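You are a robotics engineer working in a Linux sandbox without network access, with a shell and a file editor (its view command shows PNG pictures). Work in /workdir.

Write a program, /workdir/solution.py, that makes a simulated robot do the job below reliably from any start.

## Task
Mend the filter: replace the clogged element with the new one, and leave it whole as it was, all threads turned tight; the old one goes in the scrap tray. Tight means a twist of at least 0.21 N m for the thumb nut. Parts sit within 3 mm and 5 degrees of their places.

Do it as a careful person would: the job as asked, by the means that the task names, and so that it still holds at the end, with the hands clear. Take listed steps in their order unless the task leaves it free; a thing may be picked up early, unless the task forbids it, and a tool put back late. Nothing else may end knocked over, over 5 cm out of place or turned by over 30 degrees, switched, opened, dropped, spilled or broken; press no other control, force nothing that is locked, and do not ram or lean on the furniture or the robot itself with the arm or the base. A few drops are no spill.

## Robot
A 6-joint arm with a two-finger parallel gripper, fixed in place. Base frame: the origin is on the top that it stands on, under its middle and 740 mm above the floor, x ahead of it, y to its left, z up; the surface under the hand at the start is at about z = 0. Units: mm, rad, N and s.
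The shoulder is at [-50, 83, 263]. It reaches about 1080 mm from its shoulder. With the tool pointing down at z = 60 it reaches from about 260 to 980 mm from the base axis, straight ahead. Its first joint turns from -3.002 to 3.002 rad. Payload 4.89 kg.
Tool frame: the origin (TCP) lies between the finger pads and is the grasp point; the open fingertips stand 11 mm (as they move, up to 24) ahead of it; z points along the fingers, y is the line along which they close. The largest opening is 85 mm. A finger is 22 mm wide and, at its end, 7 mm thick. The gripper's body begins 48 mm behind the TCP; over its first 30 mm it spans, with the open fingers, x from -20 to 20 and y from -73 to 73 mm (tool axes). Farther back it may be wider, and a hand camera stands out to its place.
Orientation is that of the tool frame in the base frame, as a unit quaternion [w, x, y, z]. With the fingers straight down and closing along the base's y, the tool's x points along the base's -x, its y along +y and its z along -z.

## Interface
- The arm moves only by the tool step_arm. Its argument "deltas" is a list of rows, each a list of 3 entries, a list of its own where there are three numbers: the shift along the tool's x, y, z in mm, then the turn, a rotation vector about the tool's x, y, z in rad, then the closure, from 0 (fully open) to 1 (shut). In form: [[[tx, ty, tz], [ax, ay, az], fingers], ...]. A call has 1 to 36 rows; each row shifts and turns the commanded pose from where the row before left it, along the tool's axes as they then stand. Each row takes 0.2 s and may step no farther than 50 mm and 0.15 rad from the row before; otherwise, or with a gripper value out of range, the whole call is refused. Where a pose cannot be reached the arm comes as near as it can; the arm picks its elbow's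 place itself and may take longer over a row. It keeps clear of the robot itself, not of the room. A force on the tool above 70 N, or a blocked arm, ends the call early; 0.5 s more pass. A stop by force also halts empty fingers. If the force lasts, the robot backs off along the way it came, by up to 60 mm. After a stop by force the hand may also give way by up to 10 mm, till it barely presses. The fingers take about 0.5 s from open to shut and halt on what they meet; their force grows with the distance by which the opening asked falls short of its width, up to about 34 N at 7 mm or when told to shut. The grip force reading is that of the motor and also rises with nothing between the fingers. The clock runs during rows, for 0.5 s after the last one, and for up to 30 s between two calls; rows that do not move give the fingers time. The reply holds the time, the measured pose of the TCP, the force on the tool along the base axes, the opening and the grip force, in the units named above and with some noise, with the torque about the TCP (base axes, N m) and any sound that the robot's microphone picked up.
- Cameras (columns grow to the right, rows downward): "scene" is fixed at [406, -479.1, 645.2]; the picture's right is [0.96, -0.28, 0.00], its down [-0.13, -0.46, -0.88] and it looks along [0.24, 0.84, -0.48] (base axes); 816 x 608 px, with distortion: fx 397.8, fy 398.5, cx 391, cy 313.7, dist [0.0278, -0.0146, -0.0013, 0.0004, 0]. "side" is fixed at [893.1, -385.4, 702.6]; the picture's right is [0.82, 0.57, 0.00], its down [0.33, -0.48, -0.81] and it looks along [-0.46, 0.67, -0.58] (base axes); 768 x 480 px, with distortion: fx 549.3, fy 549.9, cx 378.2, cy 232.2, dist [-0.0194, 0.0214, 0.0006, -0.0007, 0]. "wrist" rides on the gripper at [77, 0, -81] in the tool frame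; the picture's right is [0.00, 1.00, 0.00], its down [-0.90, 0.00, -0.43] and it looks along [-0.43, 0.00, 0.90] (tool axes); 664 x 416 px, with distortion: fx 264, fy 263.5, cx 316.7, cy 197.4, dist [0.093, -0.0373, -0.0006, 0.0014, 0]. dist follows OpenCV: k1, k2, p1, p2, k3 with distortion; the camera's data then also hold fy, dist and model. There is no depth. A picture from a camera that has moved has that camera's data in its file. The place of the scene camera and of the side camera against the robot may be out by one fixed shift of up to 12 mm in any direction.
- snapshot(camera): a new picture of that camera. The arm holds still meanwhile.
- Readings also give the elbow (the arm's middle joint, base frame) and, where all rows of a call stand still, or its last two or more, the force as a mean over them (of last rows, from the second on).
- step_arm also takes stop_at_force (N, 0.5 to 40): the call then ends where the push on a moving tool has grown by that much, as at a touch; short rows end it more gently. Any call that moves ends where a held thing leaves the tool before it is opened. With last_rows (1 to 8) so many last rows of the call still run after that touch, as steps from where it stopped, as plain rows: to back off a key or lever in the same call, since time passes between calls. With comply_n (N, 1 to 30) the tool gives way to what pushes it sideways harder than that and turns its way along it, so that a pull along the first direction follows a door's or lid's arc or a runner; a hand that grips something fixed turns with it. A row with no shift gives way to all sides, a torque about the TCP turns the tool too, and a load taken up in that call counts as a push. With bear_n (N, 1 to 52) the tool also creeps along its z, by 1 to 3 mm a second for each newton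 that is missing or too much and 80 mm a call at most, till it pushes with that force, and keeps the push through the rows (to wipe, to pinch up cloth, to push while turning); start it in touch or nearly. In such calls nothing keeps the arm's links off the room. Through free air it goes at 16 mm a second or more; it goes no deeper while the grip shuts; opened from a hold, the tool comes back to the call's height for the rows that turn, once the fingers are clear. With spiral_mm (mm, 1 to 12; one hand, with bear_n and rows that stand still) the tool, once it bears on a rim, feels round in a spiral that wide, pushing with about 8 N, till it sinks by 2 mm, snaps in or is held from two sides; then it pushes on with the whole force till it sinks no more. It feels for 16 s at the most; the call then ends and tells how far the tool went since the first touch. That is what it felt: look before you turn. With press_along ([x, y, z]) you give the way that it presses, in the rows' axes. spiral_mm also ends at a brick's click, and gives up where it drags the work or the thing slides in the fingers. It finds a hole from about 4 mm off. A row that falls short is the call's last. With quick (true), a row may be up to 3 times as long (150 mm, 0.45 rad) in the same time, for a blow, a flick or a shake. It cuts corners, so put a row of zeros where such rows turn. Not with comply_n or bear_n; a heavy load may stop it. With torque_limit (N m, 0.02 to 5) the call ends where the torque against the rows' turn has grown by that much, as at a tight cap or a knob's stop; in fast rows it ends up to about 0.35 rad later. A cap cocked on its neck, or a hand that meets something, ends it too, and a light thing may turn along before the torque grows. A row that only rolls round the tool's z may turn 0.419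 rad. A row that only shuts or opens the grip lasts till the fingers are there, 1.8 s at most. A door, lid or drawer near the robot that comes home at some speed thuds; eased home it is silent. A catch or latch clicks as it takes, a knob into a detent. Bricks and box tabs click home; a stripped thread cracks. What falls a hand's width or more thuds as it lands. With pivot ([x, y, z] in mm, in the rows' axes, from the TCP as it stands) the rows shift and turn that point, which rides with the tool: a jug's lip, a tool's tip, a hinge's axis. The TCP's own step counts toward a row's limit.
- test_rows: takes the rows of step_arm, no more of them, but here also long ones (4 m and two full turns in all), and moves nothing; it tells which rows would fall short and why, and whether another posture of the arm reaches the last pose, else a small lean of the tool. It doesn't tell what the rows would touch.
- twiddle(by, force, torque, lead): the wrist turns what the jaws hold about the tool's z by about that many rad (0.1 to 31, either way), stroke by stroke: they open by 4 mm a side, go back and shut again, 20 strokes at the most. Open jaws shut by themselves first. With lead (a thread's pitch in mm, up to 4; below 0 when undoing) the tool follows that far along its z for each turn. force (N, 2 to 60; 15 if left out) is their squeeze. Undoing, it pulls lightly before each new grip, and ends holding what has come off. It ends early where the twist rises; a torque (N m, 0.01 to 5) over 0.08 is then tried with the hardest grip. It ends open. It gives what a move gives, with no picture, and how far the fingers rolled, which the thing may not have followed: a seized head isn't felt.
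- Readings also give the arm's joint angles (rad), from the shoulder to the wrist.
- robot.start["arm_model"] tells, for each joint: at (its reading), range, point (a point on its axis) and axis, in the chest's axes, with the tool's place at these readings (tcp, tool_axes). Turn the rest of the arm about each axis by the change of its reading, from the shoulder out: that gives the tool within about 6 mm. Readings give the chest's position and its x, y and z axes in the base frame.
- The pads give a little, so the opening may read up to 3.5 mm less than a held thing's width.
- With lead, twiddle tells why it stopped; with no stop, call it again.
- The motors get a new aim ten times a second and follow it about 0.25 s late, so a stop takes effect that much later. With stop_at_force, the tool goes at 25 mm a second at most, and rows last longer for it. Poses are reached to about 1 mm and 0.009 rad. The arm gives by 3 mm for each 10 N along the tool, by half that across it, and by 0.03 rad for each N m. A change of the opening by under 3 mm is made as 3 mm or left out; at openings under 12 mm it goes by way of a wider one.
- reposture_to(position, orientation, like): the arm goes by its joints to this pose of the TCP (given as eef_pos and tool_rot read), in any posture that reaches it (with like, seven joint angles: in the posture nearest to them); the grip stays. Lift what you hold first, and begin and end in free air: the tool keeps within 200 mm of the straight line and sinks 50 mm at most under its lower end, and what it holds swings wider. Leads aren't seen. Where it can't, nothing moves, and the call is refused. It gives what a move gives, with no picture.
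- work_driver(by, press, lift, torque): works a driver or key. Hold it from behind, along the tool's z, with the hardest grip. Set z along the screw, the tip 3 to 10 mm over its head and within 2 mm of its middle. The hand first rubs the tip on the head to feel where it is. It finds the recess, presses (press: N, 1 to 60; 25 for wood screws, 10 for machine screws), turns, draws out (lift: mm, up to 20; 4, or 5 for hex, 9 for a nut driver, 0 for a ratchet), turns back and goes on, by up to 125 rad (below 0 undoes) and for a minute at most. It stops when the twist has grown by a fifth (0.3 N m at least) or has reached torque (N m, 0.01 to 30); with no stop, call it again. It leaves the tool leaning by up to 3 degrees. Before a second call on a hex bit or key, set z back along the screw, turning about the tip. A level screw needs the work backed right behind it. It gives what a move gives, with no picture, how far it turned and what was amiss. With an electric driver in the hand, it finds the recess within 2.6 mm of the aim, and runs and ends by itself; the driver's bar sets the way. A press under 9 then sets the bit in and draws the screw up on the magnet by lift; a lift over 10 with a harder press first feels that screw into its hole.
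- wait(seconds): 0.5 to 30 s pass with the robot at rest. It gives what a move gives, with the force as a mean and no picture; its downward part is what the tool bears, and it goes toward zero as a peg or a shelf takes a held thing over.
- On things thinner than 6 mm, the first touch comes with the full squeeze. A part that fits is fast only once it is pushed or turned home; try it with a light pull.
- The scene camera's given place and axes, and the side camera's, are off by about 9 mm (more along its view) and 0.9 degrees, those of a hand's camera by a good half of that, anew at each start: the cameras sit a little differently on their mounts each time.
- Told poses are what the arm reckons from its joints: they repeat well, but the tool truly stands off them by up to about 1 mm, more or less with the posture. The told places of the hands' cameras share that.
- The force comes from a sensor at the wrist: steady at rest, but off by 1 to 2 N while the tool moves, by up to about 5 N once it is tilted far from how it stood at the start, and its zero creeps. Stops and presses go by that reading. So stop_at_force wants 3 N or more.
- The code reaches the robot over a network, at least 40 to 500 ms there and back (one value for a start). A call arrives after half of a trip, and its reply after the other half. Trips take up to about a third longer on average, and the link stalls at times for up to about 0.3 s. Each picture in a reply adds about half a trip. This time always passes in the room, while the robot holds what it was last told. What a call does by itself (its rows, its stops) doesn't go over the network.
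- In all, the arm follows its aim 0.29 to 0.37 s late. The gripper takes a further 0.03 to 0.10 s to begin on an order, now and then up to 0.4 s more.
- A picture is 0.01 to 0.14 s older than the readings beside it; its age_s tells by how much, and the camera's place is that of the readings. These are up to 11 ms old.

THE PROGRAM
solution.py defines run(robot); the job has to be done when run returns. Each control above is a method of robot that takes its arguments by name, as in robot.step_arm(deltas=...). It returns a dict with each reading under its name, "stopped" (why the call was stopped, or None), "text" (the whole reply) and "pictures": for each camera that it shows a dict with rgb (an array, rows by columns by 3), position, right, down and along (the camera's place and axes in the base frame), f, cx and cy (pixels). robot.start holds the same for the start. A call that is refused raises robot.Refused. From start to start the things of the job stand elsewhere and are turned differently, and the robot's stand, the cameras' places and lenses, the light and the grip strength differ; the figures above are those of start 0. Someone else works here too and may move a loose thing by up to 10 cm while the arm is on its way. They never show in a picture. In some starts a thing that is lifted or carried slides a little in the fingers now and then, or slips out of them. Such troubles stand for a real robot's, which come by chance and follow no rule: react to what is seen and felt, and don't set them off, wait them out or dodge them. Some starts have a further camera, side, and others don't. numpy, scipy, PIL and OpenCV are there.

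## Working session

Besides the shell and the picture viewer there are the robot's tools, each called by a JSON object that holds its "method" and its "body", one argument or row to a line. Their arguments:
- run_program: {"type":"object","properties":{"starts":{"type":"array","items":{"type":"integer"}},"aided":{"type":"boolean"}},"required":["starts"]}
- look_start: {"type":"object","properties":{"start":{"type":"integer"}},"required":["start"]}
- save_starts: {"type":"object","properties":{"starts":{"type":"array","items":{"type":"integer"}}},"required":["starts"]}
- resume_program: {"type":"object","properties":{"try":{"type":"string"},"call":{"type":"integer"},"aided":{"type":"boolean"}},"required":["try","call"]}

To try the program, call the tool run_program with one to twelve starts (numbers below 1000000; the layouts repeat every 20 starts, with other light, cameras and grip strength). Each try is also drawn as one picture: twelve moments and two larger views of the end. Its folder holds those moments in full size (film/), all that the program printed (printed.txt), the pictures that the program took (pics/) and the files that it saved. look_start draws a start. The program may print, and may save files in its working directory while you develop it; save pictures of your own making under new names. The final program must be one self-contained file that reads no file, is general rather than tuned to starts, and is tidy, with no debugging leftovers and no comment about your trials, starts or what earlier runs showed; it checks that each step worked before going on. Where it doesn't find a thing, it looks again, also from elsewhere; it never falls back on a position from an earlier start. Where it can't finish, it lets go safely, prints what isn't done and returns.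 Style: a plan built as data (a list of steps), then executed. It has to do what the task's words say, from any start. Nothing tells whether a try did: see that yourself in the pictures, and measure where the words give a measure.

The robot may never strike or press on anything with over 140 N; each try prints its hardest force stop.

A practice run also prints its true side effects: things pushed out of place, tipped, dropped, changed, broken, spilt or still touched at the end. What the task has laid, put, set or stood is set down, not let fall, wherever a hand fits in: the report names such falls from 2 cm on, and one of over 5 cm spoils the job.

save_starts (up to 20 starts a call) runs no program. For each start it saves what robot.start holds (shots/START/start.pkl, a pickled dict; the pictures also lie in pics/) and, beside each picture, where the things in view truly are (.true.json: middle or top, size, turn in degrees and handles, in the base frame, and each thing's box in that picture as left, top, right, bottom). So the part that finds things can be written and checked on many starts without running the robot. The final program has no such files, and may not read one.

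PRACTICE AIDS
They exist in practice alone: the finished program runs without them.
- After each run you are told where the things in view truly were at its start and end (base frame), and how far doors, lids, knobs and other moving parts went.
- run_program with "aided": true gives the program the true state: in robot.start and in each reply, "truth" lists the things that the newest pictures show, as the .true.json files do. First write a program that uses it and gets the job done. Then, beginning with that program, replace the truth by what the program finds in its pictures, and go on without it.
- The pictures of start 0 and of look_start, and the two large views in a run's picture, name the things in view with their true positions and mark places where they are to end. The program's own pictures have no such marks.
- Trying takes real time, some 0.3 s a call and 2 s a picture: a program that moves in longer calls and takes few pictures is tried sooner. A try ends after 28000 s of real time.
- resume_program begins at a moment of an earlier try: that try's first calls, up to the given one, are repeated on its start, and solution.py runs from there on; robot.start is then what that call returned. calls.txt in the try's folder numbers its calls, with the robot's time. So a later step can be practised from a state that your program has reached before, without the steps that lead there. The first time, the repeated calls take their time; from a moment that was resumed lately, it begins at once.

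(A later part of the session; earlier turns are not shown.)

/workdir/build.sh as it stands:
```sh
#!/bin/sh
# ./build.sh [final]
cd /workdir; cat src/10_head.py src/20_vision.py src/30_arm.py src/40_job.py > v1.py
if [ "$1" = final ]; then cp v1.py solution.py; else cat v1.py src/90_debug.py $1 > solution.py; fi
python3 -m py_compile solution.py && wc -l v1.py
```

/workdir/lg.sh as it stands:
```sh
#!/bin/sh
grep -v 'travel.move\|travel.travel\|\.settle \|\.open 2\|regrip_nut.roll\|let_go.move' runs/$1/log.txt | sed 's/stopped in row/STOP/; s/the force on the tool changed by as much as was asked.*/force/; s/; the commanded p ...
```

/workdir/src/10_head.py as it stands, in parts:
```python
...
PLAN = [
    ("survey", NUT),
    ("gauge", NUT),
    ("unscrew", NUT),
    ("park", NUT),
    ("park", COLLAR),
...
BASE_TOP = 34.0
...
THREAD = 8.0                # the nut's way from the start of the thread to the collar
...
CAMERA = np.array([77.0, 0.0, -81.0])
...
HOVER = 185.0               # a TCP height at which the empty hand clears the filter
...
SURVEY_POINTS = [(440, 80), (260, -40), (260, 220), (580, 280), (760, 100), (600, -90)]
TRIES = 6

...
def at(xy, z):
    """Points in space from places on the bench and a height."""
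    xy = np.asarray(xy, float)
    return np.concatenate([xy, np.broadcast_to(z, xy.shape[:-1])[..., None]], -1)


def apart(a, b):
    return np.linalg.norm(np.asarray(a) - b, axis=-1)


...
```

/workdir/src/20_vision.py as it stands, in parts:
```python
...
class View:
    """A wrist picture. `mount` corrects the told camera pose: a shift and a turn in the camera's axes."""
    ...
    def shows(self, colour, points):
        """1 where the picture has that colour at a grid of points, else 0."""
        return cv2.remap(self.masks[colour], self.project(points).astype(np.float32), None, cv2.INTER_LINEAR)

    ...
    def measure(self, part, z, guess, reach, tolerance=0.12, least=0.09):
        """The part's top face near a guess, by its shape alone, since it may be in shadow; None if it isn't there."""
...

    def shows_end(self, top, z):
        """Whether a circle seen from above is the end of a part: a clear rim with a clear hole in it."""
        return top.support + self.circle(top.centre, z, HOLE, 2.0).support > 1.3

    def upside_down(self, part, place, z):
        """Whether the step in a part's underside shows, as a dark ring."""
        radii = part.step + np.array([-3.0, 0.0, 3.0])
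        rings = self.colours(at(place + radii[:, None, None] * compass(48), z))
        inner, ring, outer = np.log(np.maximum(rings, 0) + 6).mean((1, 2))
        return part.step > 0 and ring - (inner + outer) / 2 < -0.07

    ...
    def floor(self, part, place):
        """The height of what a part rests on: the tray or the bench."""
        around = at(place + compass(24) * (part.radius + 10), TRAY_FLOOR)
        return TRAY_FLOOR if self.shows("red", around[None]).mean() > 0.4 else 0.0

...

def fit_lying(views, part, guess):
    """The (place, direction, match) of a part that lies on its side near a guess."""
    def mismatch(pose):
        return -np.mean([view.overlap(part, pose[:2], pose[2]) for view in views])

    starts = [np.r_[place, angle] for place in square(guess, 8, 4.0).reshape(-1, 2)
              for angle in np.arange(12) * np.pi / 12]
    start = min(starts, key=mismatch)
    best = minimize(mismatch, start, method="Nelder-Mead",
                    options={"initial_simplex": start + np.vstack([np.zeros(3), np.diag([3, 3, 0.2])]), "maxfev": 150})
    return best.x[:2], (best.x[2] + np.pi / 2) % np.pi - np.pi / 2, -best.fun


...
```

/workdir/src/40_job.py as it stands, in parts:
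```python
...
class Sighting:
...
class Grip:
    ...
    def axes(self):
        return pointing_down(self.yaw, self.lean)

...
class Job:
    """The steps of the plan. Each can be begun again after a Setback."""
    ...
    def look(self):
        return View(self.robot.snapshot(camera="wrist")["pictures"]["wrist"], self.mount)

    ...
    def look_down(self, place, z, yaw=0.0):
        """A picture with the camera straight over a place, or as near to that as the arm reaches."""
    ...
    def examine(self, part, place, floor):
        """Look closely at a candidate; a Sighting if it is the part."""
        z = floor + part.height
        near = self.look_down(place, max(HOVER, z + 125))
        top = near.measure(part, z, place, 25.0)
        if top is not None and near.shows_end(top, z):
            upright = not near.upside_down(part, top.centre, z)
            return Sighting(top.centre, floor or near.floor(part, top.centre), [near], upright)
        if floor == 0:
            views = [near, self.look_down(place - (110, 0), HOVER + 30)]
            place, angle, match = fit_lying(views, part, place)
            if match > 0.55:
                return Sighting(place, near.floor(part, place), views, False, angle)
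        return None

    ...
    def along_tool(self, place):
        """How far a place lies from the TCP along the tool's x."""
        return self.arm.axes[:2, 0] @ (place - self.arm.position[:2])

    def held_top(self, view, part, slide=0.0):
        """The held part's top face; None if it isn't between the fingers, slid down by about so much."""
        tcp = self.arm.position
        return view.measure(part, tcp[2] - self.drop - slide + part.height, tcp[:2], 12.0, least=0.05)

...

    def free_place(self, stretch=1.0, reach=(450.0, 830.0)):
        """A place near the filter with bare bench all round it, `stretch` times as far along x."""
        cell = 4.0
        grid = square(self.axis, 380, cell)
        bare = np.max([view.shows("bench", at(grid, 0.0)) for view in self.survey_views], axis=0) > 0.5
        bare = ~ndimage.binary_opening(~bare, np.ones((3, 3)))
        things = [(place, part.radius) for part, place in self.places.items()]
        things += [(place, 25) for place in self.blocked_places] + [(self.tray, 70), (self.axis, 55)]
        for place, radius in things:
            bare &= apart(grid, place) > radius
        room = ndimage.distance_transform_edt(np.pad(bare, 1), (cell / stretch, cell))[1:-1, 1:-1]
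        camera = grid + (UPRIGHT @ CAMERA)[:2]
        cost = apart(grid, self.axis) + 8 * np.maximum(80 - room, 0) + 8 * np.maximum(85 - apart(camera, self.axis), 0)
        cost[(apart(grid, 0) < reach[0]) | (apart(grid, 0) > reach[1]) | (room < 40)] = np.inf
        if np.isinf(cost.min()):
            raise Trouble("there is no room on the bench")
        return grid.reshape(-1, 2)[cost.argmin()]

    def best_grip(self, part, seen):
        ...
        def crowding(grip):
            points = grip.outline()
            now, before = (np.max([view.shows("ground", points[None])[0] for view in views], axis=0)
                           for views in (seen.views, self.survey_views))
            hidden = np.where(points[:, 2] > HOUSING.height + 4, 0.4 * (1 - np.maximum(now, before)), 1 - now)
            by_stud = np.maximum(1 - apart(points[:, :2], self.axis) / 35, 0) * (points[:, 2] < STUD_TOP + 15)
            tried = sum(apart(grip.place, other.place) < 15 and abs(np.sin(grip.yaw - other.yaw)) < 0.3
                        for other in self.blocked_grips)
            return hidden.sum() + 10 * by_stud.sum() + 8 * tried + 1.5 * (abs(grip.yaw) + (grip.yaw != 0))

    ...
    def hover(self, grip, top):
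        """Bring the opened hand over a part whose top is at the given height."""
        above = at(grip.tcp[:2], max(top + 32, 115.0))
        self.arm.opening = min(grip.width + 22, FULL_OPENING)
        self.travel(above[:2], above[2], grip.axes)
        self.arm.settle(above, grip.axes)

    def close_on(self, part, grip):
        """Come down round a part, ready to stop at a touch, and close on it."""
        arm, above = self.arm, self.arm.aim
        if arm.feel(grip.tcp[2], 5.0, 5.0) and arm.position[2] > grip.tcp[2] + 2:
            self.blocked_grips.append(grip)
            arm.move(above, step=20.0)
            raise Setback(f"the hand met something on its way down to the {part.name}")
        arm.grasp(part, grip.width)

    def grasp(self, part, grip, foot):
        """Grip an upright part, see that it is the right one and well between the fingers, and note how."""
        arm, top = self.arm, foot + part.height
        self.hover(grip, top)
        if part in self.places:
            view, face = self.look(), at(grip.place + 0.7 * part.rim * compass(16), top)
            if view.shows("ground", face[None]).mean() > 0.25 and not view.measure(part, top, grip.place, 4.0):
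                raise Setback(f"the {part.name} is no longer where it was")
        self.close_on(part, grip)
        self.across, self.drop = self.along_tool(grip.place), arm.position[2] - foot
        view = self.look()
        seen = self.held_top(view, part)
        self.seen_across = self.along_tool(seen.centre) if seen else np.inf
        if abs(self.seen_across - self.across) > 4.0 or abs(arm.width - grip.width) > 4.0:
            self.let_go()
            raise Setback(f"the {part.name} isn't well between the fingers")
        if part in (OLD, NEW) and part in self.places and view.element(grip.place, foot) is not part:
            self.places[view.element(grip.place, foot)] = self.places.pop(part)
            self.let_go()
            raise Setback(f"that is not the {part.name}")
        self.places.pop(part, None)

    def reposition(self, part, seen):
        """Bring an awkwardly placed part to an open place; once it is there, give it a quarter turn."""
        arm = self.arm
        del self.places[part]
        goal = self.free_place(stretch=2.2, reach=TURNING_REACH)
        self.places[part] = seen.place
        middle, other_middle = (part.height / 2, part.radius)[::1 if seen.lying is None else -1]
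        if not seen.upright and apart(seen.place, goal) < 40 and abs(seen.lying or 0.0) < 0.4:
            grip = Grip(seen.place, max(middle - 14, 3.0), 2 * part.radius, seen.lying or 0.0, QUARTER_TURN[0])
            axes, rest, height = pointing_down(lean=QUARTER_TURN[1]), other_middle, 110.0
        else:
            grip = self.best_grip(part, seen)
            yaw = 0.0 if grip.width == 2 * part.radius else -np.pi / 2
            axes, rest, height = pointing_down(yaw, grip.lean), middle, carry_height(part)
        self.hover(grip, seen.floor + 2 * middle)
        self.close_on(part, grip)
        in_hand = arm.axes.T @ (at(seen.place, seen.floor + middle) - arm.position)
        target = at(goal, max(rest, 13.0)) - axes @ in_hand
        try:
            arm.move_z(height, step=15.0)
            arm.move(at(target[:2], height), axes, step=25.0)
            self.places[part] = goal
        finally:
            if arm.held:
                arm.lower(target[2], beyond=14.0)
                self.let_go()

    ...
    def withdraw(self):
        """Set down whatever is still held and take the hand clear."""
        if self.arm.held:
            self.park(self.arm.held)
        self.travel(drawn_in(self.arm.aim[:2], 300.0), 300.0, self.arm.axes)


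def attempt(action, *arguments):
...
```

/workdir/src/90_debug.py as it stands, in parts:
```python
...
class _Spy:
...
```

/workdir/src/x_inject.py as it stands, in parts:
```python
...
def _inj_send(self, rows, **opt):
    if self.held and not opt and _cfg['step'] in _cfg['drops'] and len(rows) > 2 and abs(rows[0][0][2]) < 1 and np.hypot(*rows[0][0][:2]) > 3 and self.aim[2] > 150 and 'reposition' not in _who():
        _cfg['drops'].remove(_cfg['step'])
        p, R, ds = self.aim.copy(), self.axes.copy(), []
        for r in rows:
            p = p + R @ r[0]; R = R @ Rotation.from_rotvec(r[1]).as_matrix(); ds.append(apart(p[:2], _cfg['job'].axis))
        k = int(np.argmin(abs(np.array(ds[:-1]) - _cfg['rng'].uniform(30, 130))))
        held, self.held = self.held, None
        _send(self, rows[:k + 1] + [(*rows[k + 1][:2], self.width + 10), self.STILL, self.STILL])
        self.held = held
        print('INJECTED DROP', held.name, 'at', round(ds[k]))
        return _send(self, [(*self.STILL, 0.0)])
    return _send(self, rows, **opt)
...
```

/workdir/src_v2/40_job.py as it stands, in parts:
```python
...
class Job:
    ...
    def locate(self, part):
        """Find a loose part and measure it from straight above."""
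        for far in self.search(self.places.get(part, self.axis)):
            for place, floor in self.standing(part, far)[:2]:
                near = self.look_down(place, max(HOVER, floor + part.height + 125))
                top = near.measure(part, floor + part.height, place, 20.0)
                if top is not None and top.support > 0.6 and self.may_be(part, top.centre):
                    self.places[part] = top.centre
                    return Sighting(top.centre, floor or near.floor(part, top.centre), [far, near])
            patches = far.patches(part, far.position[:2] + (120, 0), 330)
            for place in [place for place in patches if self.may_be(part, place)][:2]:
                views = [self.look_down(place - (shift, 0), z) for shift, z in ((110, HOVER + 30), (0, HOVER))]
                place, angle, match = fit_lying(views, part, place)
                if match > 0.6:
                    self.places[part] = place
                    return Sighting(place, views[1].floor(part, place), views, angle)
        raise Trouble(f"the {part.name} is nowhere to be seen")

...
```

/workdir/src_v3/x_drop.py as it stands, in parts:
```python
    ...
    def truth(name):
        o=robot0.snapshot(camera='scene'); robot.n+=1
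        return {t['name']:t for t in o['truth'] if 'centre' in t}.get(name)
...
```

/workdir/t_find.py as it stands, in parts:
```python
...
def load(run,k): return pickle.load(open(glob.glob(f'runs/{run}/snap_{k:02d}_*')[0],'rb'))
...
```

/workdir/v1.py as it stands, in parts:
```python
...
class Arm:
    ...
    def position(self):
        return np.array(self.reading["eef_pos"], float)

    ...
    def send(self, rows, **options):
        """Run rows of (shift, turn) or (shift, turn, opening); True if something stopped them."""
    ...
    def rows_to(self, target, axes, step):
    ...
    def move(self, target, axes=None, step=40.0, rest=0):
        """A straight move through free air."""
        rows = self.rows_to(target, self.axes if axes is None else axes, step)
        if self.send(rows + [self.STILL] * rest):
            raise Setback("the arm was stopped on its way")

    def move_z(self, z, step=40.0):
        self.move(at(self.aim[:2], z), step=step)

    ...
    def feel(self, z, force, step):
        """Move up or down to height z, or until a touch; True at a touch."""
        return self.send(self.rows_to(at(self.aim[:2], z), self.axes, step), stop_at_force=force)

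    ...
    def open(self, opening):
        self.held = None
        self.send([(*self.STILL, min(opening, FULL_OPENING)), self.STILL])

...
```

View /workdir/runs/035_start255/film.png

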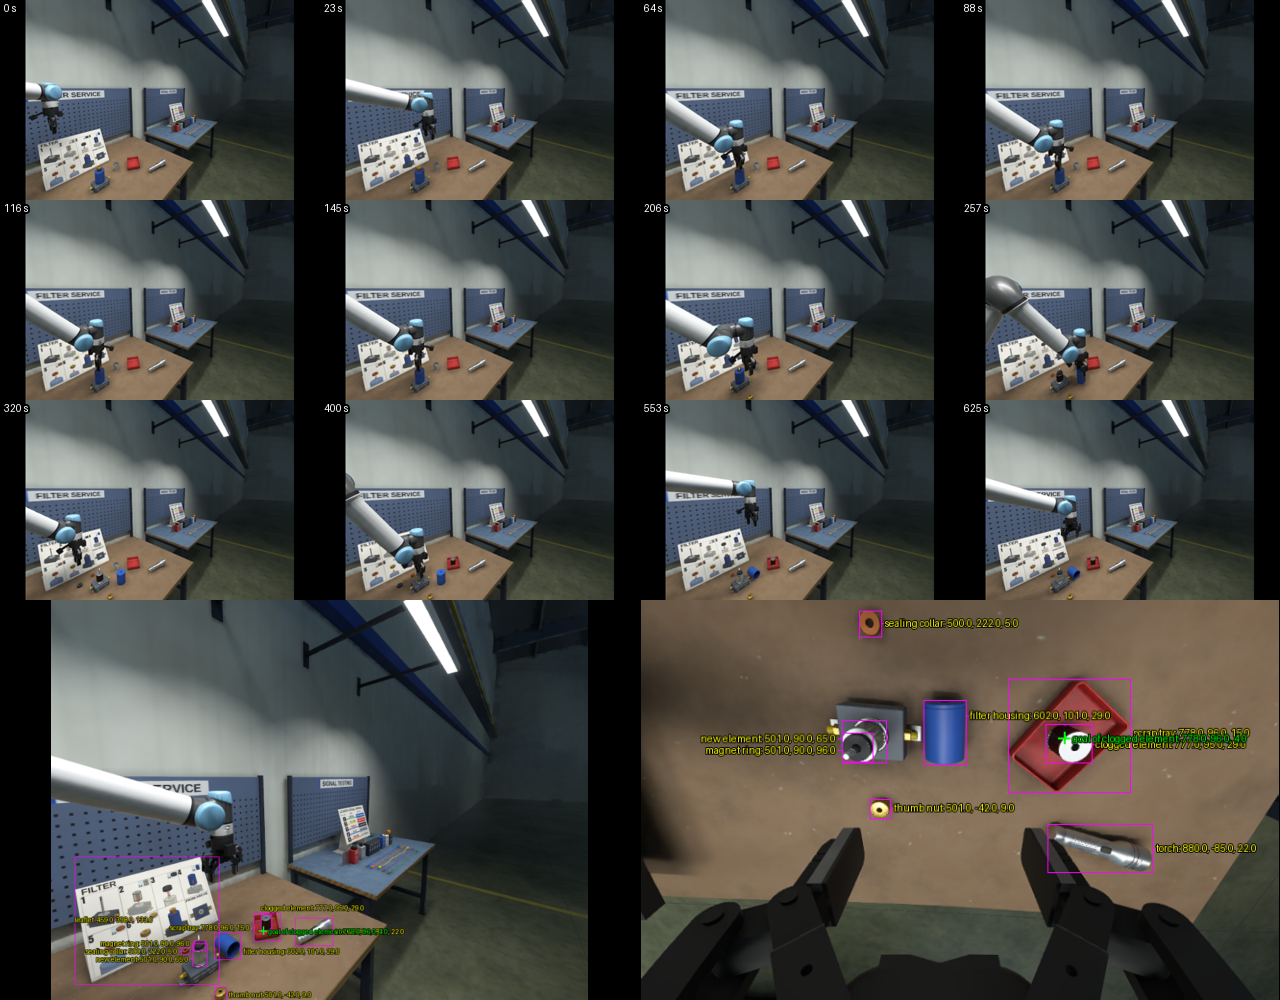

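```bash
cd /workdir && ./lg.sh 035_start254 230 | grep -A22 "magnet ring slipped" | cut -c1-230
```

```text
!!! Setback: the magnet ring slipped out of the fingers; trying again.
167 t 294.3 SNAP park.take.sits_on_stud.look 
       measure ['magnet ring', 102.0, ([499.65, 139.9 ])] -> None
       sits_on_stud ['magnet ring'] -> False
170 t 297.1 SNAP park.take.pick_up.locate.search.look_down.look 
       candidates ['magnet ring', None] -> [(([475.32, 172.6 ]), 0.0)]
172 t 299.2 SNAP park.take.pick_up.locate.examine.look_down.look 
       measure ['magnet ring', 12.0, ([475.32, 172.6 ])] -> [470.99 168.59] r 17.21 sup 0.58 q 0.15
       shows_end [12.0] -> True
       upside_down ['magnet ring', ([470.99, 168.59]), 12.0] -> False
       examine ['magnet ring', ([475.32, 172.6 ]), 0.0] -> (([470.99, 168.59]), 0.0, True, None)
       best_grip ['magnet ring'] -> Grip(place=([470.99, 168.59]), low=(2.216666666666665), width=32.0, yaw=(-0.5890486225480862), lean=(0.0))
176 t 303.4 SNAP park.take.pick_up.grasp.look 
177 t 307.2 park.take.pick_up.grasp.close_on.feel 18 {'saf': 5.0} p [472.1, 168.3, 54.6] F [-1.1, -0.5, 0.8] Tz -0.03 w 54.1 j6 0.665 ff 0.1 STOP 15: force
178 t 308.8 park.take.pick_up.grasp.close_on.move 4  p [471.4, 168.1, 115.1] F [-0.2, -0.4, -0.4] Tz -0.02 w 54.1 j6 0.663 ff 0.0 
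!!! Setback: the hand met something on its way down to the magnet ring; trying again.
182 t 314.2 SNAP park.take.pick_up.locate.search.look_down.look 
       candidates ['magnet ring', None] -> [(([478.24, 169.36]), 0.0)]
184 t 316.5 SNAP park.take.pick_up.locate.examine.look_down.look 
       measure ['magnet ring', 12.0, ([478.24, 169.36])] -> [470.25 169.32] r 17.34 sup 0.94 q 0.22
       shows_end [12.0] -> True
       upside_down ['magnet ring', ([470.25, 169.32]), 12.0] -> False
       examine ['magnet ring', ([478.24, 169.36]), 0.0] -> (([470.25, 169.32]), 0.0, True, None)
```

```bash
cd /workdir && python3 - <<'E'
p='src/10_head.py'; s=open(p).read()
s=s.replace("TRIES = 6","TRIES = 8")
open(p,'w').write(s)
p='src/20_vision.py'; s=open(p).read()
s=s.replace('''    def shows_end(self''','''    def measure_among(self, part, heights, guess, reach, **options):
        """The part's top face and the one of several heights at which it fits best; (None, None) if it isn't there."""
        tops = [(top, z) for z in heights for top in [self.measure(part, z, guess, reach, **options)] if top]
        return max(tops, key=lambda pair: pair[0].quality - abs(pair[0].radius / part.rim - 1), default=(None, None))

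    def shows_end(self''')
s=s.replace('''def fit_lying(''','''def any_shows(views, colour, points):
    """1 at each of a list of points where any of the views has that colour, else 0."""
    return np.max([view.shows(colour, points[None])[0] for view in views], axis=0)


def fit_lying(''')
open(p,'w').write(s)
p='src/40_job.py'; s=open(p).read()
a=s.index('    def held_top('); b=s.index('    def free_place(')
s=s[:a]+'''    def held_top(self, view, part, slides=(0.0,)):
        """Where the held part's top shows along the tool's x, and how far below the camera; None if it doesn't."""
        tcp = self.arm.position
        heights = tcp[2] - self.drop + part.height - np.array(slides)
        top, z = view.measure_among(part, heights, tcp[:2], 12.0, least=0.05)
        return top and (self.along_tool(top.centre), tcp[2] - CAMERA[2] - z)

    def slide(self, part):
        """How far the held part has slid down in the fingers, or None. To the camera it seems to come nearer."""
        seen = self.held_top(self.look(), part, (0.0, 8.0, 16.0))
        if seen is None:
            return None
        across, depth = seen
        gripped_depth = self.drop - part.height - CAMERA[2]
        return max(depth * (1 + (across - self.seen_across) / CAMERA[0]) - gripped_depth, 0.0)

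'''+s[b:]
s=s.replace("self.seen_across = self.along_tool(seen.centre) if seen else np.inf","self.seen_across = seen[0] if seen else np.inf")
old=s[s.index('        z = floor + part.height\n        near = self.look_down'):s.index('        if floor == 0:\n')]
s=s.replace(old,'''        near = self.look_down(place, max(HOVER, floor + part.height + 125))
        floors = {floor, BASE_TOP} if apart(place, self.axis) < 70 else {floor}
        top, z = near.measure_among(part, [level + part.height for level in floors], place, 25.0)
        if top is not None and near.shows_end(top, z):
            upright = not near.upside_down(part, top.centre, z)
            return Sighting(top.centre, z - part.height or near.floor(part, top.centre), [near], upright)
''')
s=s.replace('''            now, before = (np.max([view.shows("ground", points[None])[0] for view in views], axis=0)
                           for views in (seen.views, self.survey_views))
''','''            now, before = (any_shows(views, "ground", points) for views in (seen.views, self.survey_views))
''')
s=s.replace('''    def close_on(self, part, grip):
        """Come down round a part, ready to stop at a touch, and close on it."""
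        arm, above = self.arm, self.arm.aim
        if arm.feel(grip.tcp[2], 5.0, 5.0) and arm.position[2] > grip.tcp[2] + 2:
            self.blocked_grips.append(grip)
            arm.move(above, step=20.0)
''','''    def edge_away(self, seen, grip):
        """With the open fingers astride a toppled part, shift it towards the side that has more room."""
        arm, line = self.arm, grip.axes[:2, 1]
        distances = grip.width / 2 + np.arange(5, 50, 5)[:, None]
        way = max((line, -line), key=lambda way: any_shows(seen.views, "bench", at(seen.place + way * distances, 0)).sum())
        arm.move_z(arm.aim[2] + 4)
        arm.send(arm.rows_to(arm.aim + at(42 * way, 0), arm.axes, 4.0), stop_at_force=6.0)
        self.places[seen.part] = seen.place + 30 * way

    def close_on(self, part, grip, seen=None):
        """Come down round a part, ready to stop at a touch, and close on it."""
        arm, above = self.arm, self.arm.aim
        if arm.feel(grip.tcp[2], 5.0, 5.0) and arm.position[2] > grip.tcp[2] + 2:
            self.blocked_grips.append(grip)
            if seen and seen.lying is not None:
                self.edge_away(seen, grip)
            arm.move_z(above[2], step=20.0)
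''')
s=s.replace("        self.places[seen.part] = seen.place + 30 * way\n","")
s=s.replace('''        self.hover(grip, seen.floor + 2 * middle)
        self.close_on(part, grip)
''','''        self.hover(grip, seen.floor + 2 * middle)
        self.close_on(part, grip, seen)
''')
open(p,'w').write(s)
E
cat > src/x_resume.py <<'E'

# resume harness for practice: rebuilds the job's state from an earlier run
import glob as _glob, re as _re
def run(robot):
    spy = _Spy(robot); job = Job(spy); job.arm.opening = job.arm.width
    folder = '/workdir/runs/' + RUN
    metas = [_json.loads(l) for l in open(folder + '/truth.jsonl')]
    files = sorted([f for f in _glob.glob(folder + '/pics/*_wrist.png') if '/000_' not in f], key=lambda f: int(f.split('/')[-1].split('_')[0]))
    job.mount = np.array(metas[-1]['mount'])
    for f in files[len(files) - len(metas):][:6]:
        p = _json.load(open(f[:-3] + 'json')); p['rgb'] = cv2.imread(f)[..., ::-1].copy(); job.survey_views.append(View(p, job.mount))
    job.axis = np.array([float(x) for x in _re.findall(r'axis \[\s*(\S+)\s+(\S+?)\s*\]', open(folder + '/log.txt').read())[-1]])
    job.places = {k: np.array(v, float) for k, v in PLACES.items()}; job.tray = np.array(TRAY, float); job.nut_rise = THREAD
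    for step, part in PLAN[FIRST:LAST]:
        attempt(getattr(job, step), part)
    job.withdraw()
E
cp src/x_resume.py /tmp/r.py; echo "RUN='035_start255'; PLACES={NUT:(501,-42),COLLAR:(500,222),OLD:(777,95)}; TRAY=(778,96); FIRST,LAST=10,11" >> /tmp/r.py; ./build.sh /tmp/r.py; grep -B4 -A1 "housing slipped" runs/035_start255/log.txt | cut -c1-110;  grep -B3 -A1 "magnet ring slipped" runs/035_start254/log.txt | cut -c1-110; wc -l runs/035_start25[45]/calls.txt
```

```text
1121 v1.py
       measure ['filter housing', np.float64(78.0), array([610. ,  10.5])] -> [609.06  10.5 ] r 28.56 sup 0.79
291 t 488.1 fit.take.move 2  p [609.6, 10.4, 90.9] F [0.2, -0.4, -1.2] T [0.06, 0.01, -0.01] w 58.0 j6 -0.225 
292 t 489.8 fit.thread_on.travel.travel.move 6  p [609.8, 10.4, 204.4] F [0.2, -0.9, 0.6] T [0.14, 0.04, 0.0] 
293 t 491.5 fit.thread_on.travel.travel.move.open 2  p [609.8, 10.4, 204.5] F [0.21, -0.93, 0.27] T [0.09, 0.0
!!! Setback: the filter housing slipped out of the fingers; trying again.
294 t 492.9 fit.take.open 2  p [609.8, 10.4, 204.5] F [0.21, -0.95, 0.25] T [0.14, 0.02, 0.0] w 85.2 j6 -0.225
!!! INJECTED DROP magnet ring at 44
162 t 288.9 park.set_down.travel.travel.move 1  p [446.2, 179.0, 173.9] F [0.38, -0.2, -0.55] T [0.05, 0.04, -
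163 t 290.5 park.set_down.travel.travel.move.open 2  p [446.2, 179.0, 173.9] F [0.36, -0.18, -0.52] T [0.02, 0
!!! Setback: the magnet ring slipped out of the fingers; trying again.
164 t 291.9 park.take.open 2  p [446.2, 179.0, 173.9] F [0.38, -0.19, -0.48] T [0.02, 0.13, -0.03] w 85.3 j6 0
  234 runs/035_start254/calls.txt
  373 runs/035_start255/calls.txt
  607 total
```

{"method": "resume_program", "body": {
  "try": "035_start255",
  "call": 293,
  "aided": true
}}

```text
start 255: the program ran to its end; ended at 718 s after 125 calls; force stops 0; side effects: none; picture: runs/036_start255/film.png
truly, at the start (base frame, mm): new element middle [652.0, 152.0, 25.0], turned -40.0 degrees; filter housing middle [500.0, 90.0, 73.0], turned 0.0 degrees; sealing collar middle [500.0, 90.0, 116.0], turned 0.0 degrees; thumb nut middle [500.0, 90.0, 129.0], turned 0.0 degrees; scrap tray top [778.0, 96.0, 4.0], turned -123.0 degrees; leaflet middle [459.0, 398.0, 133.0], turned 1.0 degrees
truly, at the end (base frame, mm): new element middle [501.0, 90.0, 65.0], turned -36.0 degrees; filter housing middle [500.0, 90.0, 73.0], turned 128.0 degrees; sealing collar middle [500.0, 222.0, 5.0], turned 0.0 degrees; thumb nut middle [501.0, -42.0, 9.0], turned 139.0 degrees; clogged element middle [777.0, 95.0, 29.0], turned 0.0 degrees; scrap tray top [778.0, 96.0, 4.0], turned -123.0 degrees; leaflet middle [459.0, 398.0, 133.0], turned 1.0 degrees; scrap tray middle [778.0, 96.0, 15.0], turned 57.0 degrees
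Setback: the hand met something on its way down to the filter housing; trying again.
```

```bash
cd /workdir && ./lg.sh 036_start255 200 | grep "edge_away\|examine \|best_grip\|close_on.feel\|upside" | cut -c1-200; cp src/x_resume.py /tmp/r.py; echo "RUN='035_start254'; PLACES={NUT:(500,6),COLLAR:(559,260),HOUSING:(608,61),NEW:(637,-37)}; TRAY=(750,250); FIRST,LAST=6,7" >> /tmp/r.py; ./build.sh /tmp/r.py
```

```text
       examine ['filter housing', ([602.31, 100.99]), 0.0] -> (([602.63, 101.56]), 0.0, False, (-1.5211079254076894))
       best_grip ['filter housing'] -> Grip(place=([602.63, 101.56]), low=11.600000000000001, width=58.0, yaw=(-1.5211079254076894), lean=(-0.0))
16 t 515.9 fit.take.pick_up.reposition.close_on.feel 17 {'saf': 5.0} p [603.1, 102.6, 40.5] F [0.2, -1.1, 1.9] Tz -0.01 w 80.4 j6 1.463 ff 0.4 STOP 17: force
17 t 516.9 fit.take.pick_up.reposition.close_on.edge_away.move 1  p [602.9, 102.7, 44.4] F [0.3, -1.0, 0.1] Tz 0.0 w 80.4 j6 1.463 ff 0.0 
18 t 520.0 fit.take.pick_up.reposition.close_on.edge_away 11 {'saf': 6.0} p [644.2, 104.4, 44.4] F [-0.3, -1.0, 0.7] Tz 0.01 w 80.4 j6 1.47 ff 0.1 
       examine ['filter housing', ([632.31,  98.01]), 0.0] -> (([633.76, 102.92]), 0.0, False, (-1.5263462583906033))
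       best_grip ['filter housing'] -> Grip(place=([633.76, 102.92]), low=11.600000000000001, width=58.0, yaw=(-1.5263462583906033), lean=(-0.0))
33 t 546.4 fit.take.pick_up.reposition.close_on.feel 17 {'saf': 5.0} p [633.3, 103.4, 32.1] F [0.2, -0.6, 0.9] Tz 0.01 w 80.4 j6 1.473 ff 0.0 
       examine ['filter housing', ([ 538.16, -137.58]), 0.0] -> (([ 525.27, -137.8 ]), 0.0, False, (-0.002572688969368242))
56 t 593.7 fit.take.pick_up.reposition.close_on.feel 16 {'saf': 5.0} p [535.5, -137.8, 34.7] F [0.5, 0.1, -1.3] Tz -0.03 w 80.4 j6 -0.236 ff 0.1 
       upside_down ['filter housing', ([ 523.89, -132.57]), 78.0] -> True
       examine ['filter housing', ([ 524.2 , -134.02]), 0.0] -> (([ 523.89, -132.57]), 0.0, False, None)
71 t 621.6 fit.take.pick_up.reposition.close_on.feel 14 {'saf': 5.0} p [534.3, -133.1, 45.0] F [1.3, -0.4, -1.3] Tz -0.08 w 80.4 j6 -0.234 ff 0.0 
       examine ['filter housing', ([ 537.91, -141.18]), 0.0] -> (([ 525.54, -142.07]), 0.0, False, (-0.008092542236931122))
92 t 660.8 fit.take.pick_up.reposition.close_on.feel 16 {'saf': 5.0} p [535.2, -142.1, 34.4] F [0.6, -0.8, -1.0] Tz -0.14 w 80.4 j6 -0.241 ff 0.1 
       upside_down ['filter housing', ([ 525.03, -133.4 ]), 78.0] -> False
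       examine ['filter housing', ([ 524.95, -133.93]), 0.0] -> (([ 525.03, -133.4 ]), 0.0, True, None)
       best_grip ['filter housing'] -> Grip(place=([ 525.03, -133.4 ]), low=(51.0), width=58.0, yaw=(0.0), lean=(0.0))
109 t 690.4 fit.take.pick_up.grasp.close_on.feel 9 {'saf': 5.0} p [524.7, -133.2, 70.7] F [0.0, -1.2, 0.5] Tz 0.01 w 80.0 j6 -0.559 ff 0.0 
1121 v1.py
```

{"method": "resume_program", "body": {
  "try": "035_start254",
  "call": 163,
  "aided": true
}}

```text
start 254: the program ran to its end; ended at 327 s after 27 calls; force stops 0; side effects: none; picture: runs/037_start254/film.png
truly, at the start (base frame, mm): new element middle [637.0, -37.0, 25.0], turned 138.0 degrees; filter housing middle [500.0, 140.0, 73.0], turned 0.0 degrees; sealing collar middle [500.0, 140.0, 116.0], turned 0.0 degrees; thumb nut middle [500.0, 140.0, 129.0], turned 0.0 degrees; scrap tray top [750.0, 250.0, 4.0], turned 180.0 degrees; leaflet middle [405.0, 402.0, 133.0], turned 18.0 degrees
truly, at the end (base frame, mm): new element middle [637.0, -37.0, 25.0], turned 138.0 degrees; magnet ring middle [395.0, 220.0, 6.0], turned 44.0 degrees; filter housing middle [608.0, 61.0, 39.0], turned 0.0 degrees; sealing collar middle [559.0, 260.0, 5.0], turned 0.0 degrees; thumb nut middle [500.0, 6.0, 9.0], turned -136.0 degrees; clogged element middle [500.0, 140.0, 65.0], turned 0.0 degrees; scrap tray top [750.0, 250.0, 4.0], turned 180.0 degrees; leaflet middle [405.0, 402.0, 133.0], turned 18.0 degrees
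```

```bash
cd /workdir; sed -i 's/^SEED, DROPS = .*/SEED, DROPS = 11, 3/; s/^WEIGHT = .*/WEIGHT = {"filter housing": 2, "new element": 3, "clogged element": 3}/; s/uniform(30, 130)/uniform(25, 100)/' src/x_inject.py && ./build.sh src/x_inject.py; rm -rf src_v4; cp -r src src_v4
```

```text
1121 v1.py
```

{"method": "run_program", "body": {
  "starts": [256,257,258,259,260,261,262,263,264,265],
  "aided": true
}}

```text
start 256: the program ran to its end; ended at 1103 s after 642 calls; force stops 0; side effects: none; picture: runs/038_start256/film.png
truly, at the start (base frame, mm): new element middle [734.0, 260.0, 25.0], turned -54.0 degrees; filter housing middle [550.0, 240.0, 73.0], turned 0.0 degrees; sealing collar middle [550.0, 240.0, 116.0], turned 0.0 degrees; thumb nut middle [550.0, 240.0, 129.0], turned 0.0 degrees; scrap tray top [875.0, 221.0, 4.0], turned 133.0 degrees
truly, at the end (base frame, mm): new element middle [550.0, 240.0, 65.0], turned 79.0 degrees; filter housing middle [550.0, 241.0, 73.0], turned -62.0 degrees; sealing collar middle [550.0, 240.0, 116.0], turned 0.0 degrees; thumb nut middle [550.0, 240.0, 129.0], turned 170.0 degrees; clogged element middle [874.0, 221.0, 29.0], turned 0.0 degrees; scrap tray top [876.0, 221.0, 4.0], turned 134.0 degrees; scrap tray middle [876.0, 221.0, 15.0], turned -46.0 degrees; torch middle [930.0, 65.0, 22.0], turned -13.0 degrees
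INJECT [('fit', 'new element'), ('fit', 'magnet ring'), ('park', 'filter housing')] []
Setback: the sealing collar slipped out of the fingers; trying again.
INJECTED DROP filter housing at 67
Setback: the filter housing slipped out of the fingers; trying again.
Setback: the filter housing slipped out of the fingers; trying again.
Setback: the filter housing slipped out of the fingers; trying again.
Setback: the hand met something on its way down to the filter housing; trying again.
Setback: the filter housing slipped out of the fingers; trying again.
INJECTED DROP new element at 69
Setback: the new element slipped out of the fingers; trying again.
INJECTED DROP magnet ring at 89
Setback: the magnet ring slipped out of the fingers; trying again.
The nut took a twist of 0.30 N m.
The filter is whole again with the new element, and the old one is in the scrap tray.

start 257: the program ran to its end; ended at 858 s after 502 calls; force stops 0; side effects: none; picture: runs/038_start257/film.png
truly, at the start (base frame, mm): new element middle [605.0, 269.0, 25.0], turned 155.0 degrees; filter housing middle [550.0, 190.0, 73.0], turned 0.0 degrees; sealing collar middle [550.0, 190.0, 116.0], turned 0.0 degrees; thumb nut middle [550.0, 190.0, 129.0], turned 0.0 degrees; scrap tray top [840.0, 194.0, 4.0], turned -66.0 degrees; leaflet middle [624.0, 510.0, 133.0], turned 9.0 degrees
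truly, at the end (base frame, mm): new element middle [551.0, 190.0, 65.0], turned 155.0 degrees; filter housing middle [550.0, 190.0, 73.0], turned 0.0 degrees; sealing collar middle [550.0, 190.0, 116.0], turned 22.0 degrees; thumb nut middle [550.0, 190.0, 129.0], turned -50.0 degrees; clogged element middle [840.0, 194.0, 29.0], turned -11.0 degrees; scrap tray top [840.0, 194.0, 4.0], turned -66.0 degrees; scrap tray middle [840.0, 194.0, 15.0], turned 114.0 degrees; torch middle [930.0, 15.0, 22.0], turned -13.0 degrees; leaflet middle [624.0, 510.0, 133.0], turned 9.0 degrees
INJECT [('scrap', 'clogged element'), ('park', 'thumb nut'), ('fit', 'magnet ring')] []
INJECTED DROP thumb nut at 32
Setback: the thumb nut slipped out of the fingers; trying again.
Setback: the sealing collar slipped out of the fingers; trying again.
INJECTED DROP clogged element at 96
Setback: the clogged element slipped out of the fingers; trying again.
Setback: the clogged element slipped out of the fingers; trying again.
INJECTED DROP magnet ring at 67
Setback: the magnet ring slipped out of the fingers; trying again.
The nut took a twist of 0.39 N m.
The filter is whole again with the new element, and the old one is in the scrap tray.

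start 258: the program ran to its end; ended at 1126 s after 570 calls; force stops 0; side effects: none; picture: runs/038_start258/film.png
truly, at the start (base frame, mm): new element middle [759.0, 94.0, 25.0], turned 143.0 degrees; filter housing middle [450.0, 90.0, 73.0], turned 0.0 degrees; sealing collar middle [450.0, 90.0, 116.0], turned 0.0 degrees; thumb nut middle [450.0, 90.0, 129.0], turned 0.0 degrees; scrap tray top [630.0, -13.0, 4.0], turned -82.0 degrees; scrap tray middle [630.0, -13.0, 15.0], turned 98.0 degrees; leaflet middle [512.0, 261.0, 133.0], turned 0.0 degrees
truly, at the end (base frame, mm): new element middle [451.0, 90.0, 65.0], turned 143.0 degrees; filter housing middle [450.0, 90.0, 73.0], turned -56.0 degrees; sealing collar middle [451.0, 90.0, 116.0], turned -1.0 degrees; thumb nut middle [450.0, 90.0, 129.0], turned -175.0 degrees; clogged element middle [631.0, -17.0, 29.0], turned -78.0 degrees; scrap tray top [631.0, -16.0, 4.0], turned -82.0 degrees; scrap tray middle [631.0, -16.0, 15.0], turned 98.0 degrees; torch middle [830.0, -85.0, 22.0], turned -13.0 degrees; leaflet middle [512.0, 261.0, 133.0], turned 0.0 degrees
INJECT [('park', 'filter housing'), ('park', 'thumb nut'), ('scrap', 'clogged element')] []
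INJECTED DROP thumb nut at 35
Setback: the thumb nut slipped out of the fingers; trying again.
INJECTED DROP filter housing at 75
Setback: the filter housing slipped out of the fingers; trying again.
INJECTED DROP clogged element at 46
Setback: the clogged element slipped out of the fingers; trying again.
Setback: the hand met something on its way down to the clogged element; trying again.
Setback: the fingers missed the clogged element; trying again.
The nut took a twist of 0.35 N m.
The filter is whole again with the new element, and the old one is in the scrap tray.

start 259: the program ran to its end; ended at 538 s after 308 calls; force stops 0; side effects: none; picture: runs/038_start259/film.png
truly, at the start (base frame, mm): new element middle [871.0, 156.0, 25.0], turned 44.0 degrees; filter housing middle [550.0, 90.0, 73.0], turned 0.0 degrees; sealing collar middle [550.0, 90.0, 116.0], turned 0.0 degrees; thumb nut middle [550.0, 90.0, 129.0], turned 0.0 degrees; scrap tray top [724.0, 154.0, 4.0], turned 166.0 degrees; leaflet middle [462.0, 370.0, 133.0], turned -8.0 degrees; scrap tray middle [724.0, 154.0, 15.0], turned -14.0 degrees
truly, at the end (base frame, mm): new element middle [724.0, 369.0, 21.0], turned -12.0 degrees; magnet ring middle [454.0, -6.0, 6.0], turned 0.0 degrees; filter housing middle [658.0, 10.0, 39.0], turned 0.0 degrees; sealing collar middle [443.0, 170.0, 5.0], turned 0.0 degrees; thumb nut middle [550.0, -42.0, 9.0], turned -143.0 degrees; clogged element middle [724.0, 154.0, 29.0], turned -69.0 degrees; scrap tray top [724.0, 154.0, 4.0], turned 166.0 degrees; leaflet middle [453.0, 363.0, 133.0], turned -9.0 degrees; scrap tray middle [724.0, 154.0, 15.0], turned -14.0 degrees
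INJECT [('scrap', 'clogged element'), ('fit', 'magnet ring'), ('fit', 'new element')] []
INJECTED DROP clogged element at 92
Setback: the clogged element slipped out of the fingers; trying again.
Setback: the clogged element slipped out of the fingers; trying again.
INJECTED DROP new element at 70
Setback: the new element slipped out of the fingers; trying again.
Stopped because the new element is nowhere to be seen. Not done: fit (new element), fit (magnet ring), fit (filter housing), fit (sealing collar), fit (thumb nut), screw_down (thumb nut), tighten (thumb nut), inspect (thumb nut).

start 260: the program ran to its end; ended at 817 s after 551 calls; force stops 0; side effects: filter old was dropped, not set down; picture: runs/038_start260/film.png
truly, at the start (base frame, mm): new element middle [617.0, 298.0, 25.0], turned -60.0 degrees; filter housing middle [500.0, 190.0, 73.0], turned 0.0 degrees; sealing collar middle [500.0, 190.0, 116.0], turned 0.0 degrees; thumb nut middle [500.0, 190.0, 129.0], turned 0.0 degrees; scrap tray top [600.0, 83.0, 4.0], turned 42.0 degrees; scrap tray middle [600.0, 83.0, 15.0], turned -138.0 degrees
truly, at the end (base frame, mm): new element middle [501.0, 190.0, 65.0], turned -60.0 degrees; filter housing middle [500.0, 190.0, 73.0], turned 38.0 degrees; sealing collar middle [500.0, 190.0, 116.0], turned 0.0 degrees; thumb nut middle [500.0, 190.0, 129.0], turned 180.0 degrees; clogged element middle [598.0, 84.0, 29.0], turned 78.0 degrees; scrap tray top [599.0, 84.0, 4.0], turned 42.0 degrees; scrap tray middle [599.0, 84.0, 15.0], turned -138.0 degrees; torch middle [880.0, 15.0, 22.0], turned -13.0 degrees; leaflet middle [509.0, 455.0, 133.0], turned -3.0 degrees
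INJECT [('scrap', 'clogged element'), ('park', 'filter housing'), ('fit', 'filter housing')] []
INJECTED DROP filter housing at 91
Setback: the filter housing slipped out of the fingers; trying again.
INJECTED DROP clogged element at 97
Setback: the clogged element slipped out of the fingers; trying again.
Setback: the hand met something on its way down to the clogged element; trying again.
INJECTED DROP filter housing at 45
Setback: the filter housing slipped out of the fingers; trying again.
The nut took a twist of 0.31 N m.
The filter is whole again with the new element, and the old one is in the scrap tray.

start 261: the program ran to its end; ended at 716 s after 383 calls; force stops 0; side effects: scrap tray tipped; scrap tray was pushed out of place; picture: runs/038_start261/film.png
truly, at the start (base frame, mm): new element middle [600.0, 37.0, 25.0], turned -11.0 degrees; filter housing middle [500.0, 140.0, 73.0], turned 0.0 degrees; sealing collar middle [500.0, 140.0, 116.0], turned 0.0 degrees; thumb nut middle [500.0, 140.0, 129.0], turned 0.0 degrees; scrap tray top [724.0, 180.0, 4.0], turned 7.0 degrees
truly, at the end (base frame, mm): new element middle [594.0, 38.0, 25.0], turned -12.0 degrees; magnet ring middle [352.0, 285.0, 6.0], turned 0.0 degrees; filter housing middle [588.0, 232.0, 39.0], turned 1.0 degrees; sealing collar middle [441.0, 260.0, 5.0], turned 33.0 degrees; thumb nut middle [498.0, 8.0, 9.0], turned 160.0 degrees; clogged element middle [701.0, -25.0, 28.0], turned -145.0 degrees; scrap tray top [722.0, -51.0, 65.0], turned 117.0 degrees; leaflet middle [569.0, 410.0, 133.0], turned -15.0 degrees; scrap tray middle [711.0, -51.0, 65.0], turned -63.0 degrees
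INJECT [('park', 'filter housing'), ('scrap', 'clogged element'), ('park', 'sealing collar')] []
INJECTED DROP sealing collar at 89
Setback: the sealing collar slipped out of the fingers; trying again.
INJECTED DROP filter housing at 85
Setback: the filter housing slipped out of the fingers; trying again.
INJECTED DROP clogged element at 91
Setback: the clogged element slipped out of the fingers; trying again.
Setback: the hand met something on its way down to the clogged element; trying again.
Setback: the hand met something on its way down to the clogged element; trying again.
Stopped because the clogged element is nowhere to be seen. Not done: scrap (clogged element), fit (new element), fit (magnet ring), fit (filter housing), fit (sealing collar), fit (thumb nut), screw_down (thumb nut), tighten (thumb nut), inspect (thumb nut).

start 262: the program ran to its end; ended at 1128 s after 700 calls; force stops 0; side effects: none; picture: runs/038_start262/film.png
truly, at the start (base frame, mm): new element middle [723.0, 134.0, 25.0], turned -2.0 degrees; filter housing middle [500.0, 140.0, 73.0], turned 0.0 degrees; sealing collar middle [500.0, 140.0, 116.0], turned 0.0 degrees; thumb nut middle [500.0, 140.0, 129.0], turned 0.0 degrees; scrap tray top [663.0, 33.0, 4.0], turned 176.0 degrees; leaflet middle [461.0, 410.0, 133.0], turned -16.0 degrees
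truly, at the end (base frame, mm): new element middle [501.0, 140.0, 65.0], turned 147.0 degrees; filter housing middle [500.0, 140.0, 73.0], turned 83.0 degrees; sealing collar middle [500.0, 140.0, 116.0], turned 0.0 degrees; thumb nut middle [500.0, 140.0, 129.0], turned 32.0 degrees; clogged element middle [680.0, 58.0, 29.0], turned -11.0 degrees; scrap tray top [680.0, 60.0, 4.0], turned 178.0 degrees; scrap tray middle [680.0, 60.0, 15.0], turned -2.0 degrees; torch middle [880.0, -35.0, 22.0], turned -13.0 degrees
INJECT [('park', 'filter housing'), ('scrap', 'clogged element'), ('fit', 'thumb nut')] []
INJECTED DROP filter housing at 65
Setback: the filter housing slipped out of the fingers; trying again.
INJECTED DROP clogged element at 73
Setback: the clogged element slipped out of the fingers; trying again.
Setback: the hand met something on its way down to the clogged element; trying again.
Setback: that is not the clogged element; trying again.
Setback: the new element didn't go onto the stud; trying again.
Setback: the thumb nut slipped out of the fingers; trying again.
INJECTED DROP thumb nut at 50
Setback: the thumb nut slipped out of the fingers; trying again.
Setback: the thumb nut slipped out of the fingers; trying again.
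The nut took a twist of 0.33 N m.
The filter is whole again with the new element, and the old one is in the scrap tray.

start 263: the program ran to its end; ended at 700 s after 448 calls; force stops 0; side effects: none; picture: runs/038_start263/film.png
truly, at the start (base frame, mm): new element middle [598.0, 45.0, 25.0], turned -87.0 degrees; filter housing middle [500.0, 140.0, 73.0], turned 0.0 degrees; sealing collar middle [500.0, 140.0, 116.0], turned 0.0 degrees; thumb nut middle [500.0, 140.0, 129.0], turned 0.0 degrees; scrap tray top [674.0, 183.0, 4.0], turned -40.0 degrees; scrap tray middle [674.0, 183.0, 15.0], turned 140.0 degrees; torch middle [880.0, -35.0, 22.0], turned -13.0 degrees
truly, at the end (base frame, mm): new element middle [500.0, 140.0, 65.0], turned -82.0 degrees; filter housing middle [499.0, 140.0, 73.0], turned 0.0 degrees; sealing collar middle [500.0, 140.0, 116.0], turned 0.0 degrees; thumb nut middle [500.0, 140.0, 129.0], turned 127.0 degrees; clogged element middle [674.0, 182.0, 29.0], turned 3.0 degrees; scrap tray top [674.0, 183.0, 4.0], turned -40.0 degrees; scrap tray middle [674.0, 183.0, 15.0], turned 140.0 degrees; leaflet middle [556.0, 428.0, 133.0], turned 6.0 degrees; torch middle [880.0, -35.0, 22.0], turned -13.0 degrees
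INJECT [('fit', 'new element'), ('scrap', 'clogged element'), ('fit', 'thumb nut')] []
INJECTED DROP clogged element at 90
Setback: the clogged element slipped out of the fingers; trying again.
INJECTED DROP new element at 91
Setback: the new element slipped out of the fingers; trying again.
INJECTED DROP thumb nut at 66
Setback: the thumb nut slipped out of the fingers; trying again.
The nut took a twist of 0.30 N m.
The filter is whole again with the new element, and the old one is in the scrap tray.

start 264: the program ran to its end; ended at 750 s after 484 calls; force stops 0; side effects: none; picture: runs/038_start264/film.png
truly, at the start (base frame, mm): new element middle [437.0, 81.0, 25.0], turned 100.0 degrees; filter housing middle [400.0, 190.0, 73.0], turned 0.0 degrees; sealing collar middle [400.0, 190.0, 116.0], turned 0.0 degrees; thumb nut middle [400.0, 190.0, 129.0], turned 0.0 degrees; scrap tray top [650.0, 300.0, 4.0], turned 180.0 degrees; torch middle [780.0, 15.0, 22.0], turned -13.0 degrees; scrap tray middle [650.0, 300.0, 15.0], turned 0.0 degrees
truly, at the end (base frame, mm): new element middle [401.0, 190.0, 65.0], turned 100.0 degrees; filter housing middle [401.0, 190.0, 73.0], turned 28.0 degrees; sealing collar middle [400.0, 190.0, 116.0], turned 0.0 degrees; thumb nut middle [400.0, 190.0, 129.0], turned 123.0 degrees; clogged element middle [650.0, 301.0, 29.0], turned 11.0 degrees; scrap tray top [650.0, 300.0, 4.0], turned -180.0 degrees; scrap tray middle [650.0, 300.0, 15.0], turned 0.0 degrees; leaflet middle [383.0, 502.0, 133.0], turned -2.0 degrees; torch middle [780.0, 15.0, 22.0], turned -13.0 degrees
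INJECT [('park', 'sealing collar'), ('park', 'filter housing'), ('scrap', 'clogged element')] []
INJECTED DROP sealing collar at 92
Setback: the sealing collar slipped out of the fingers; trying again.
Setback: the sealing collar slipped out of the fingers; trying again.
INJECTED DROP filter housing at 64
Setback: the filter housing slipped out of the fingers; trying again.
INJECTED DROP clogged element at 99
Setback: the clogged element slipped out of the fingers; trying again.
The nut took a twist of 0.32 N m.
The filter is whole again with the new element, and the old one is in the scrap tray.

start 265: the program ran to its end; ended at 532 s after 270 calls; force stops 0; side effects: filter old on the floor; filter old was dropped, not set down; picture: runs/038_start265/film.png
truly, at the start (base frame, mm): new element middle [749.0, 74.0, 25.0], turned 84.0 degrees; filter housing middle [550.0, 140.0, 73.0], turned 0.0 degrees; sealing collar middle [550.0, 140.0, 116.0], turned 0.0 degrees; thumb nut middle [550.0, 140.0, 129.0], turned 0.0 degrees; scrap tray top [800.0, 250.0, 4.0], turned 180.0 degrees; leaflet middle [485.0, 407.0, 133.0], turned 16.0 degrees
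truly, at the end (base frame, mm): new element middle [748.0, 71.0, 25.0], turned 81.0 degrees; magnet ring middle [646.0, 44.0, 6.0], turned 72.0 degrees; filter housing middle [453.0, 44.0, 39.0], turned 0.0 degrees; sealing collar middle [610.0, 259.0, 5.0], turned 145.0 degrees; thumb nut middle [551.0, 7.0, 9.0], turned -149.0 degrees; clogged element middle [1106.0, -574.0, -715.0], turned 66.0 degrees; scrap tray top [801.0, 252.0, 4.0], turned 178.0 degrees; torch middle [930.0, -35.0, 22.0], turned -13.0 degrees; scrap tray middle [801.0, 252.0, 15.0], turned -2.0 degrees
INJECT [('scrap', 'clogged element'), ('park', 'magnet ring'), ('park', 'sealing collar')] []
INJECTED DROP sealing collar at 45
Setback: the sealing collar slipped out of the fingers; trying again.
INJECTED DROP magnet ring at 68
Setback: the magnet ring slipped out of the fingers; trying again.
INJECTED DROP clogged element at 25
Setback: the clogged element slipped out of the fingers; trying again.
Stopped because the clogged element is nowhere to be seen. Not done: scrap (clogged element), fit (new element), fit (magnet ring), fit (filter housing), fit (sealing collar), fit (thumb nut), screw_down (thumb nut), tighten (thumb nut), inspect (thumb nut).
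```

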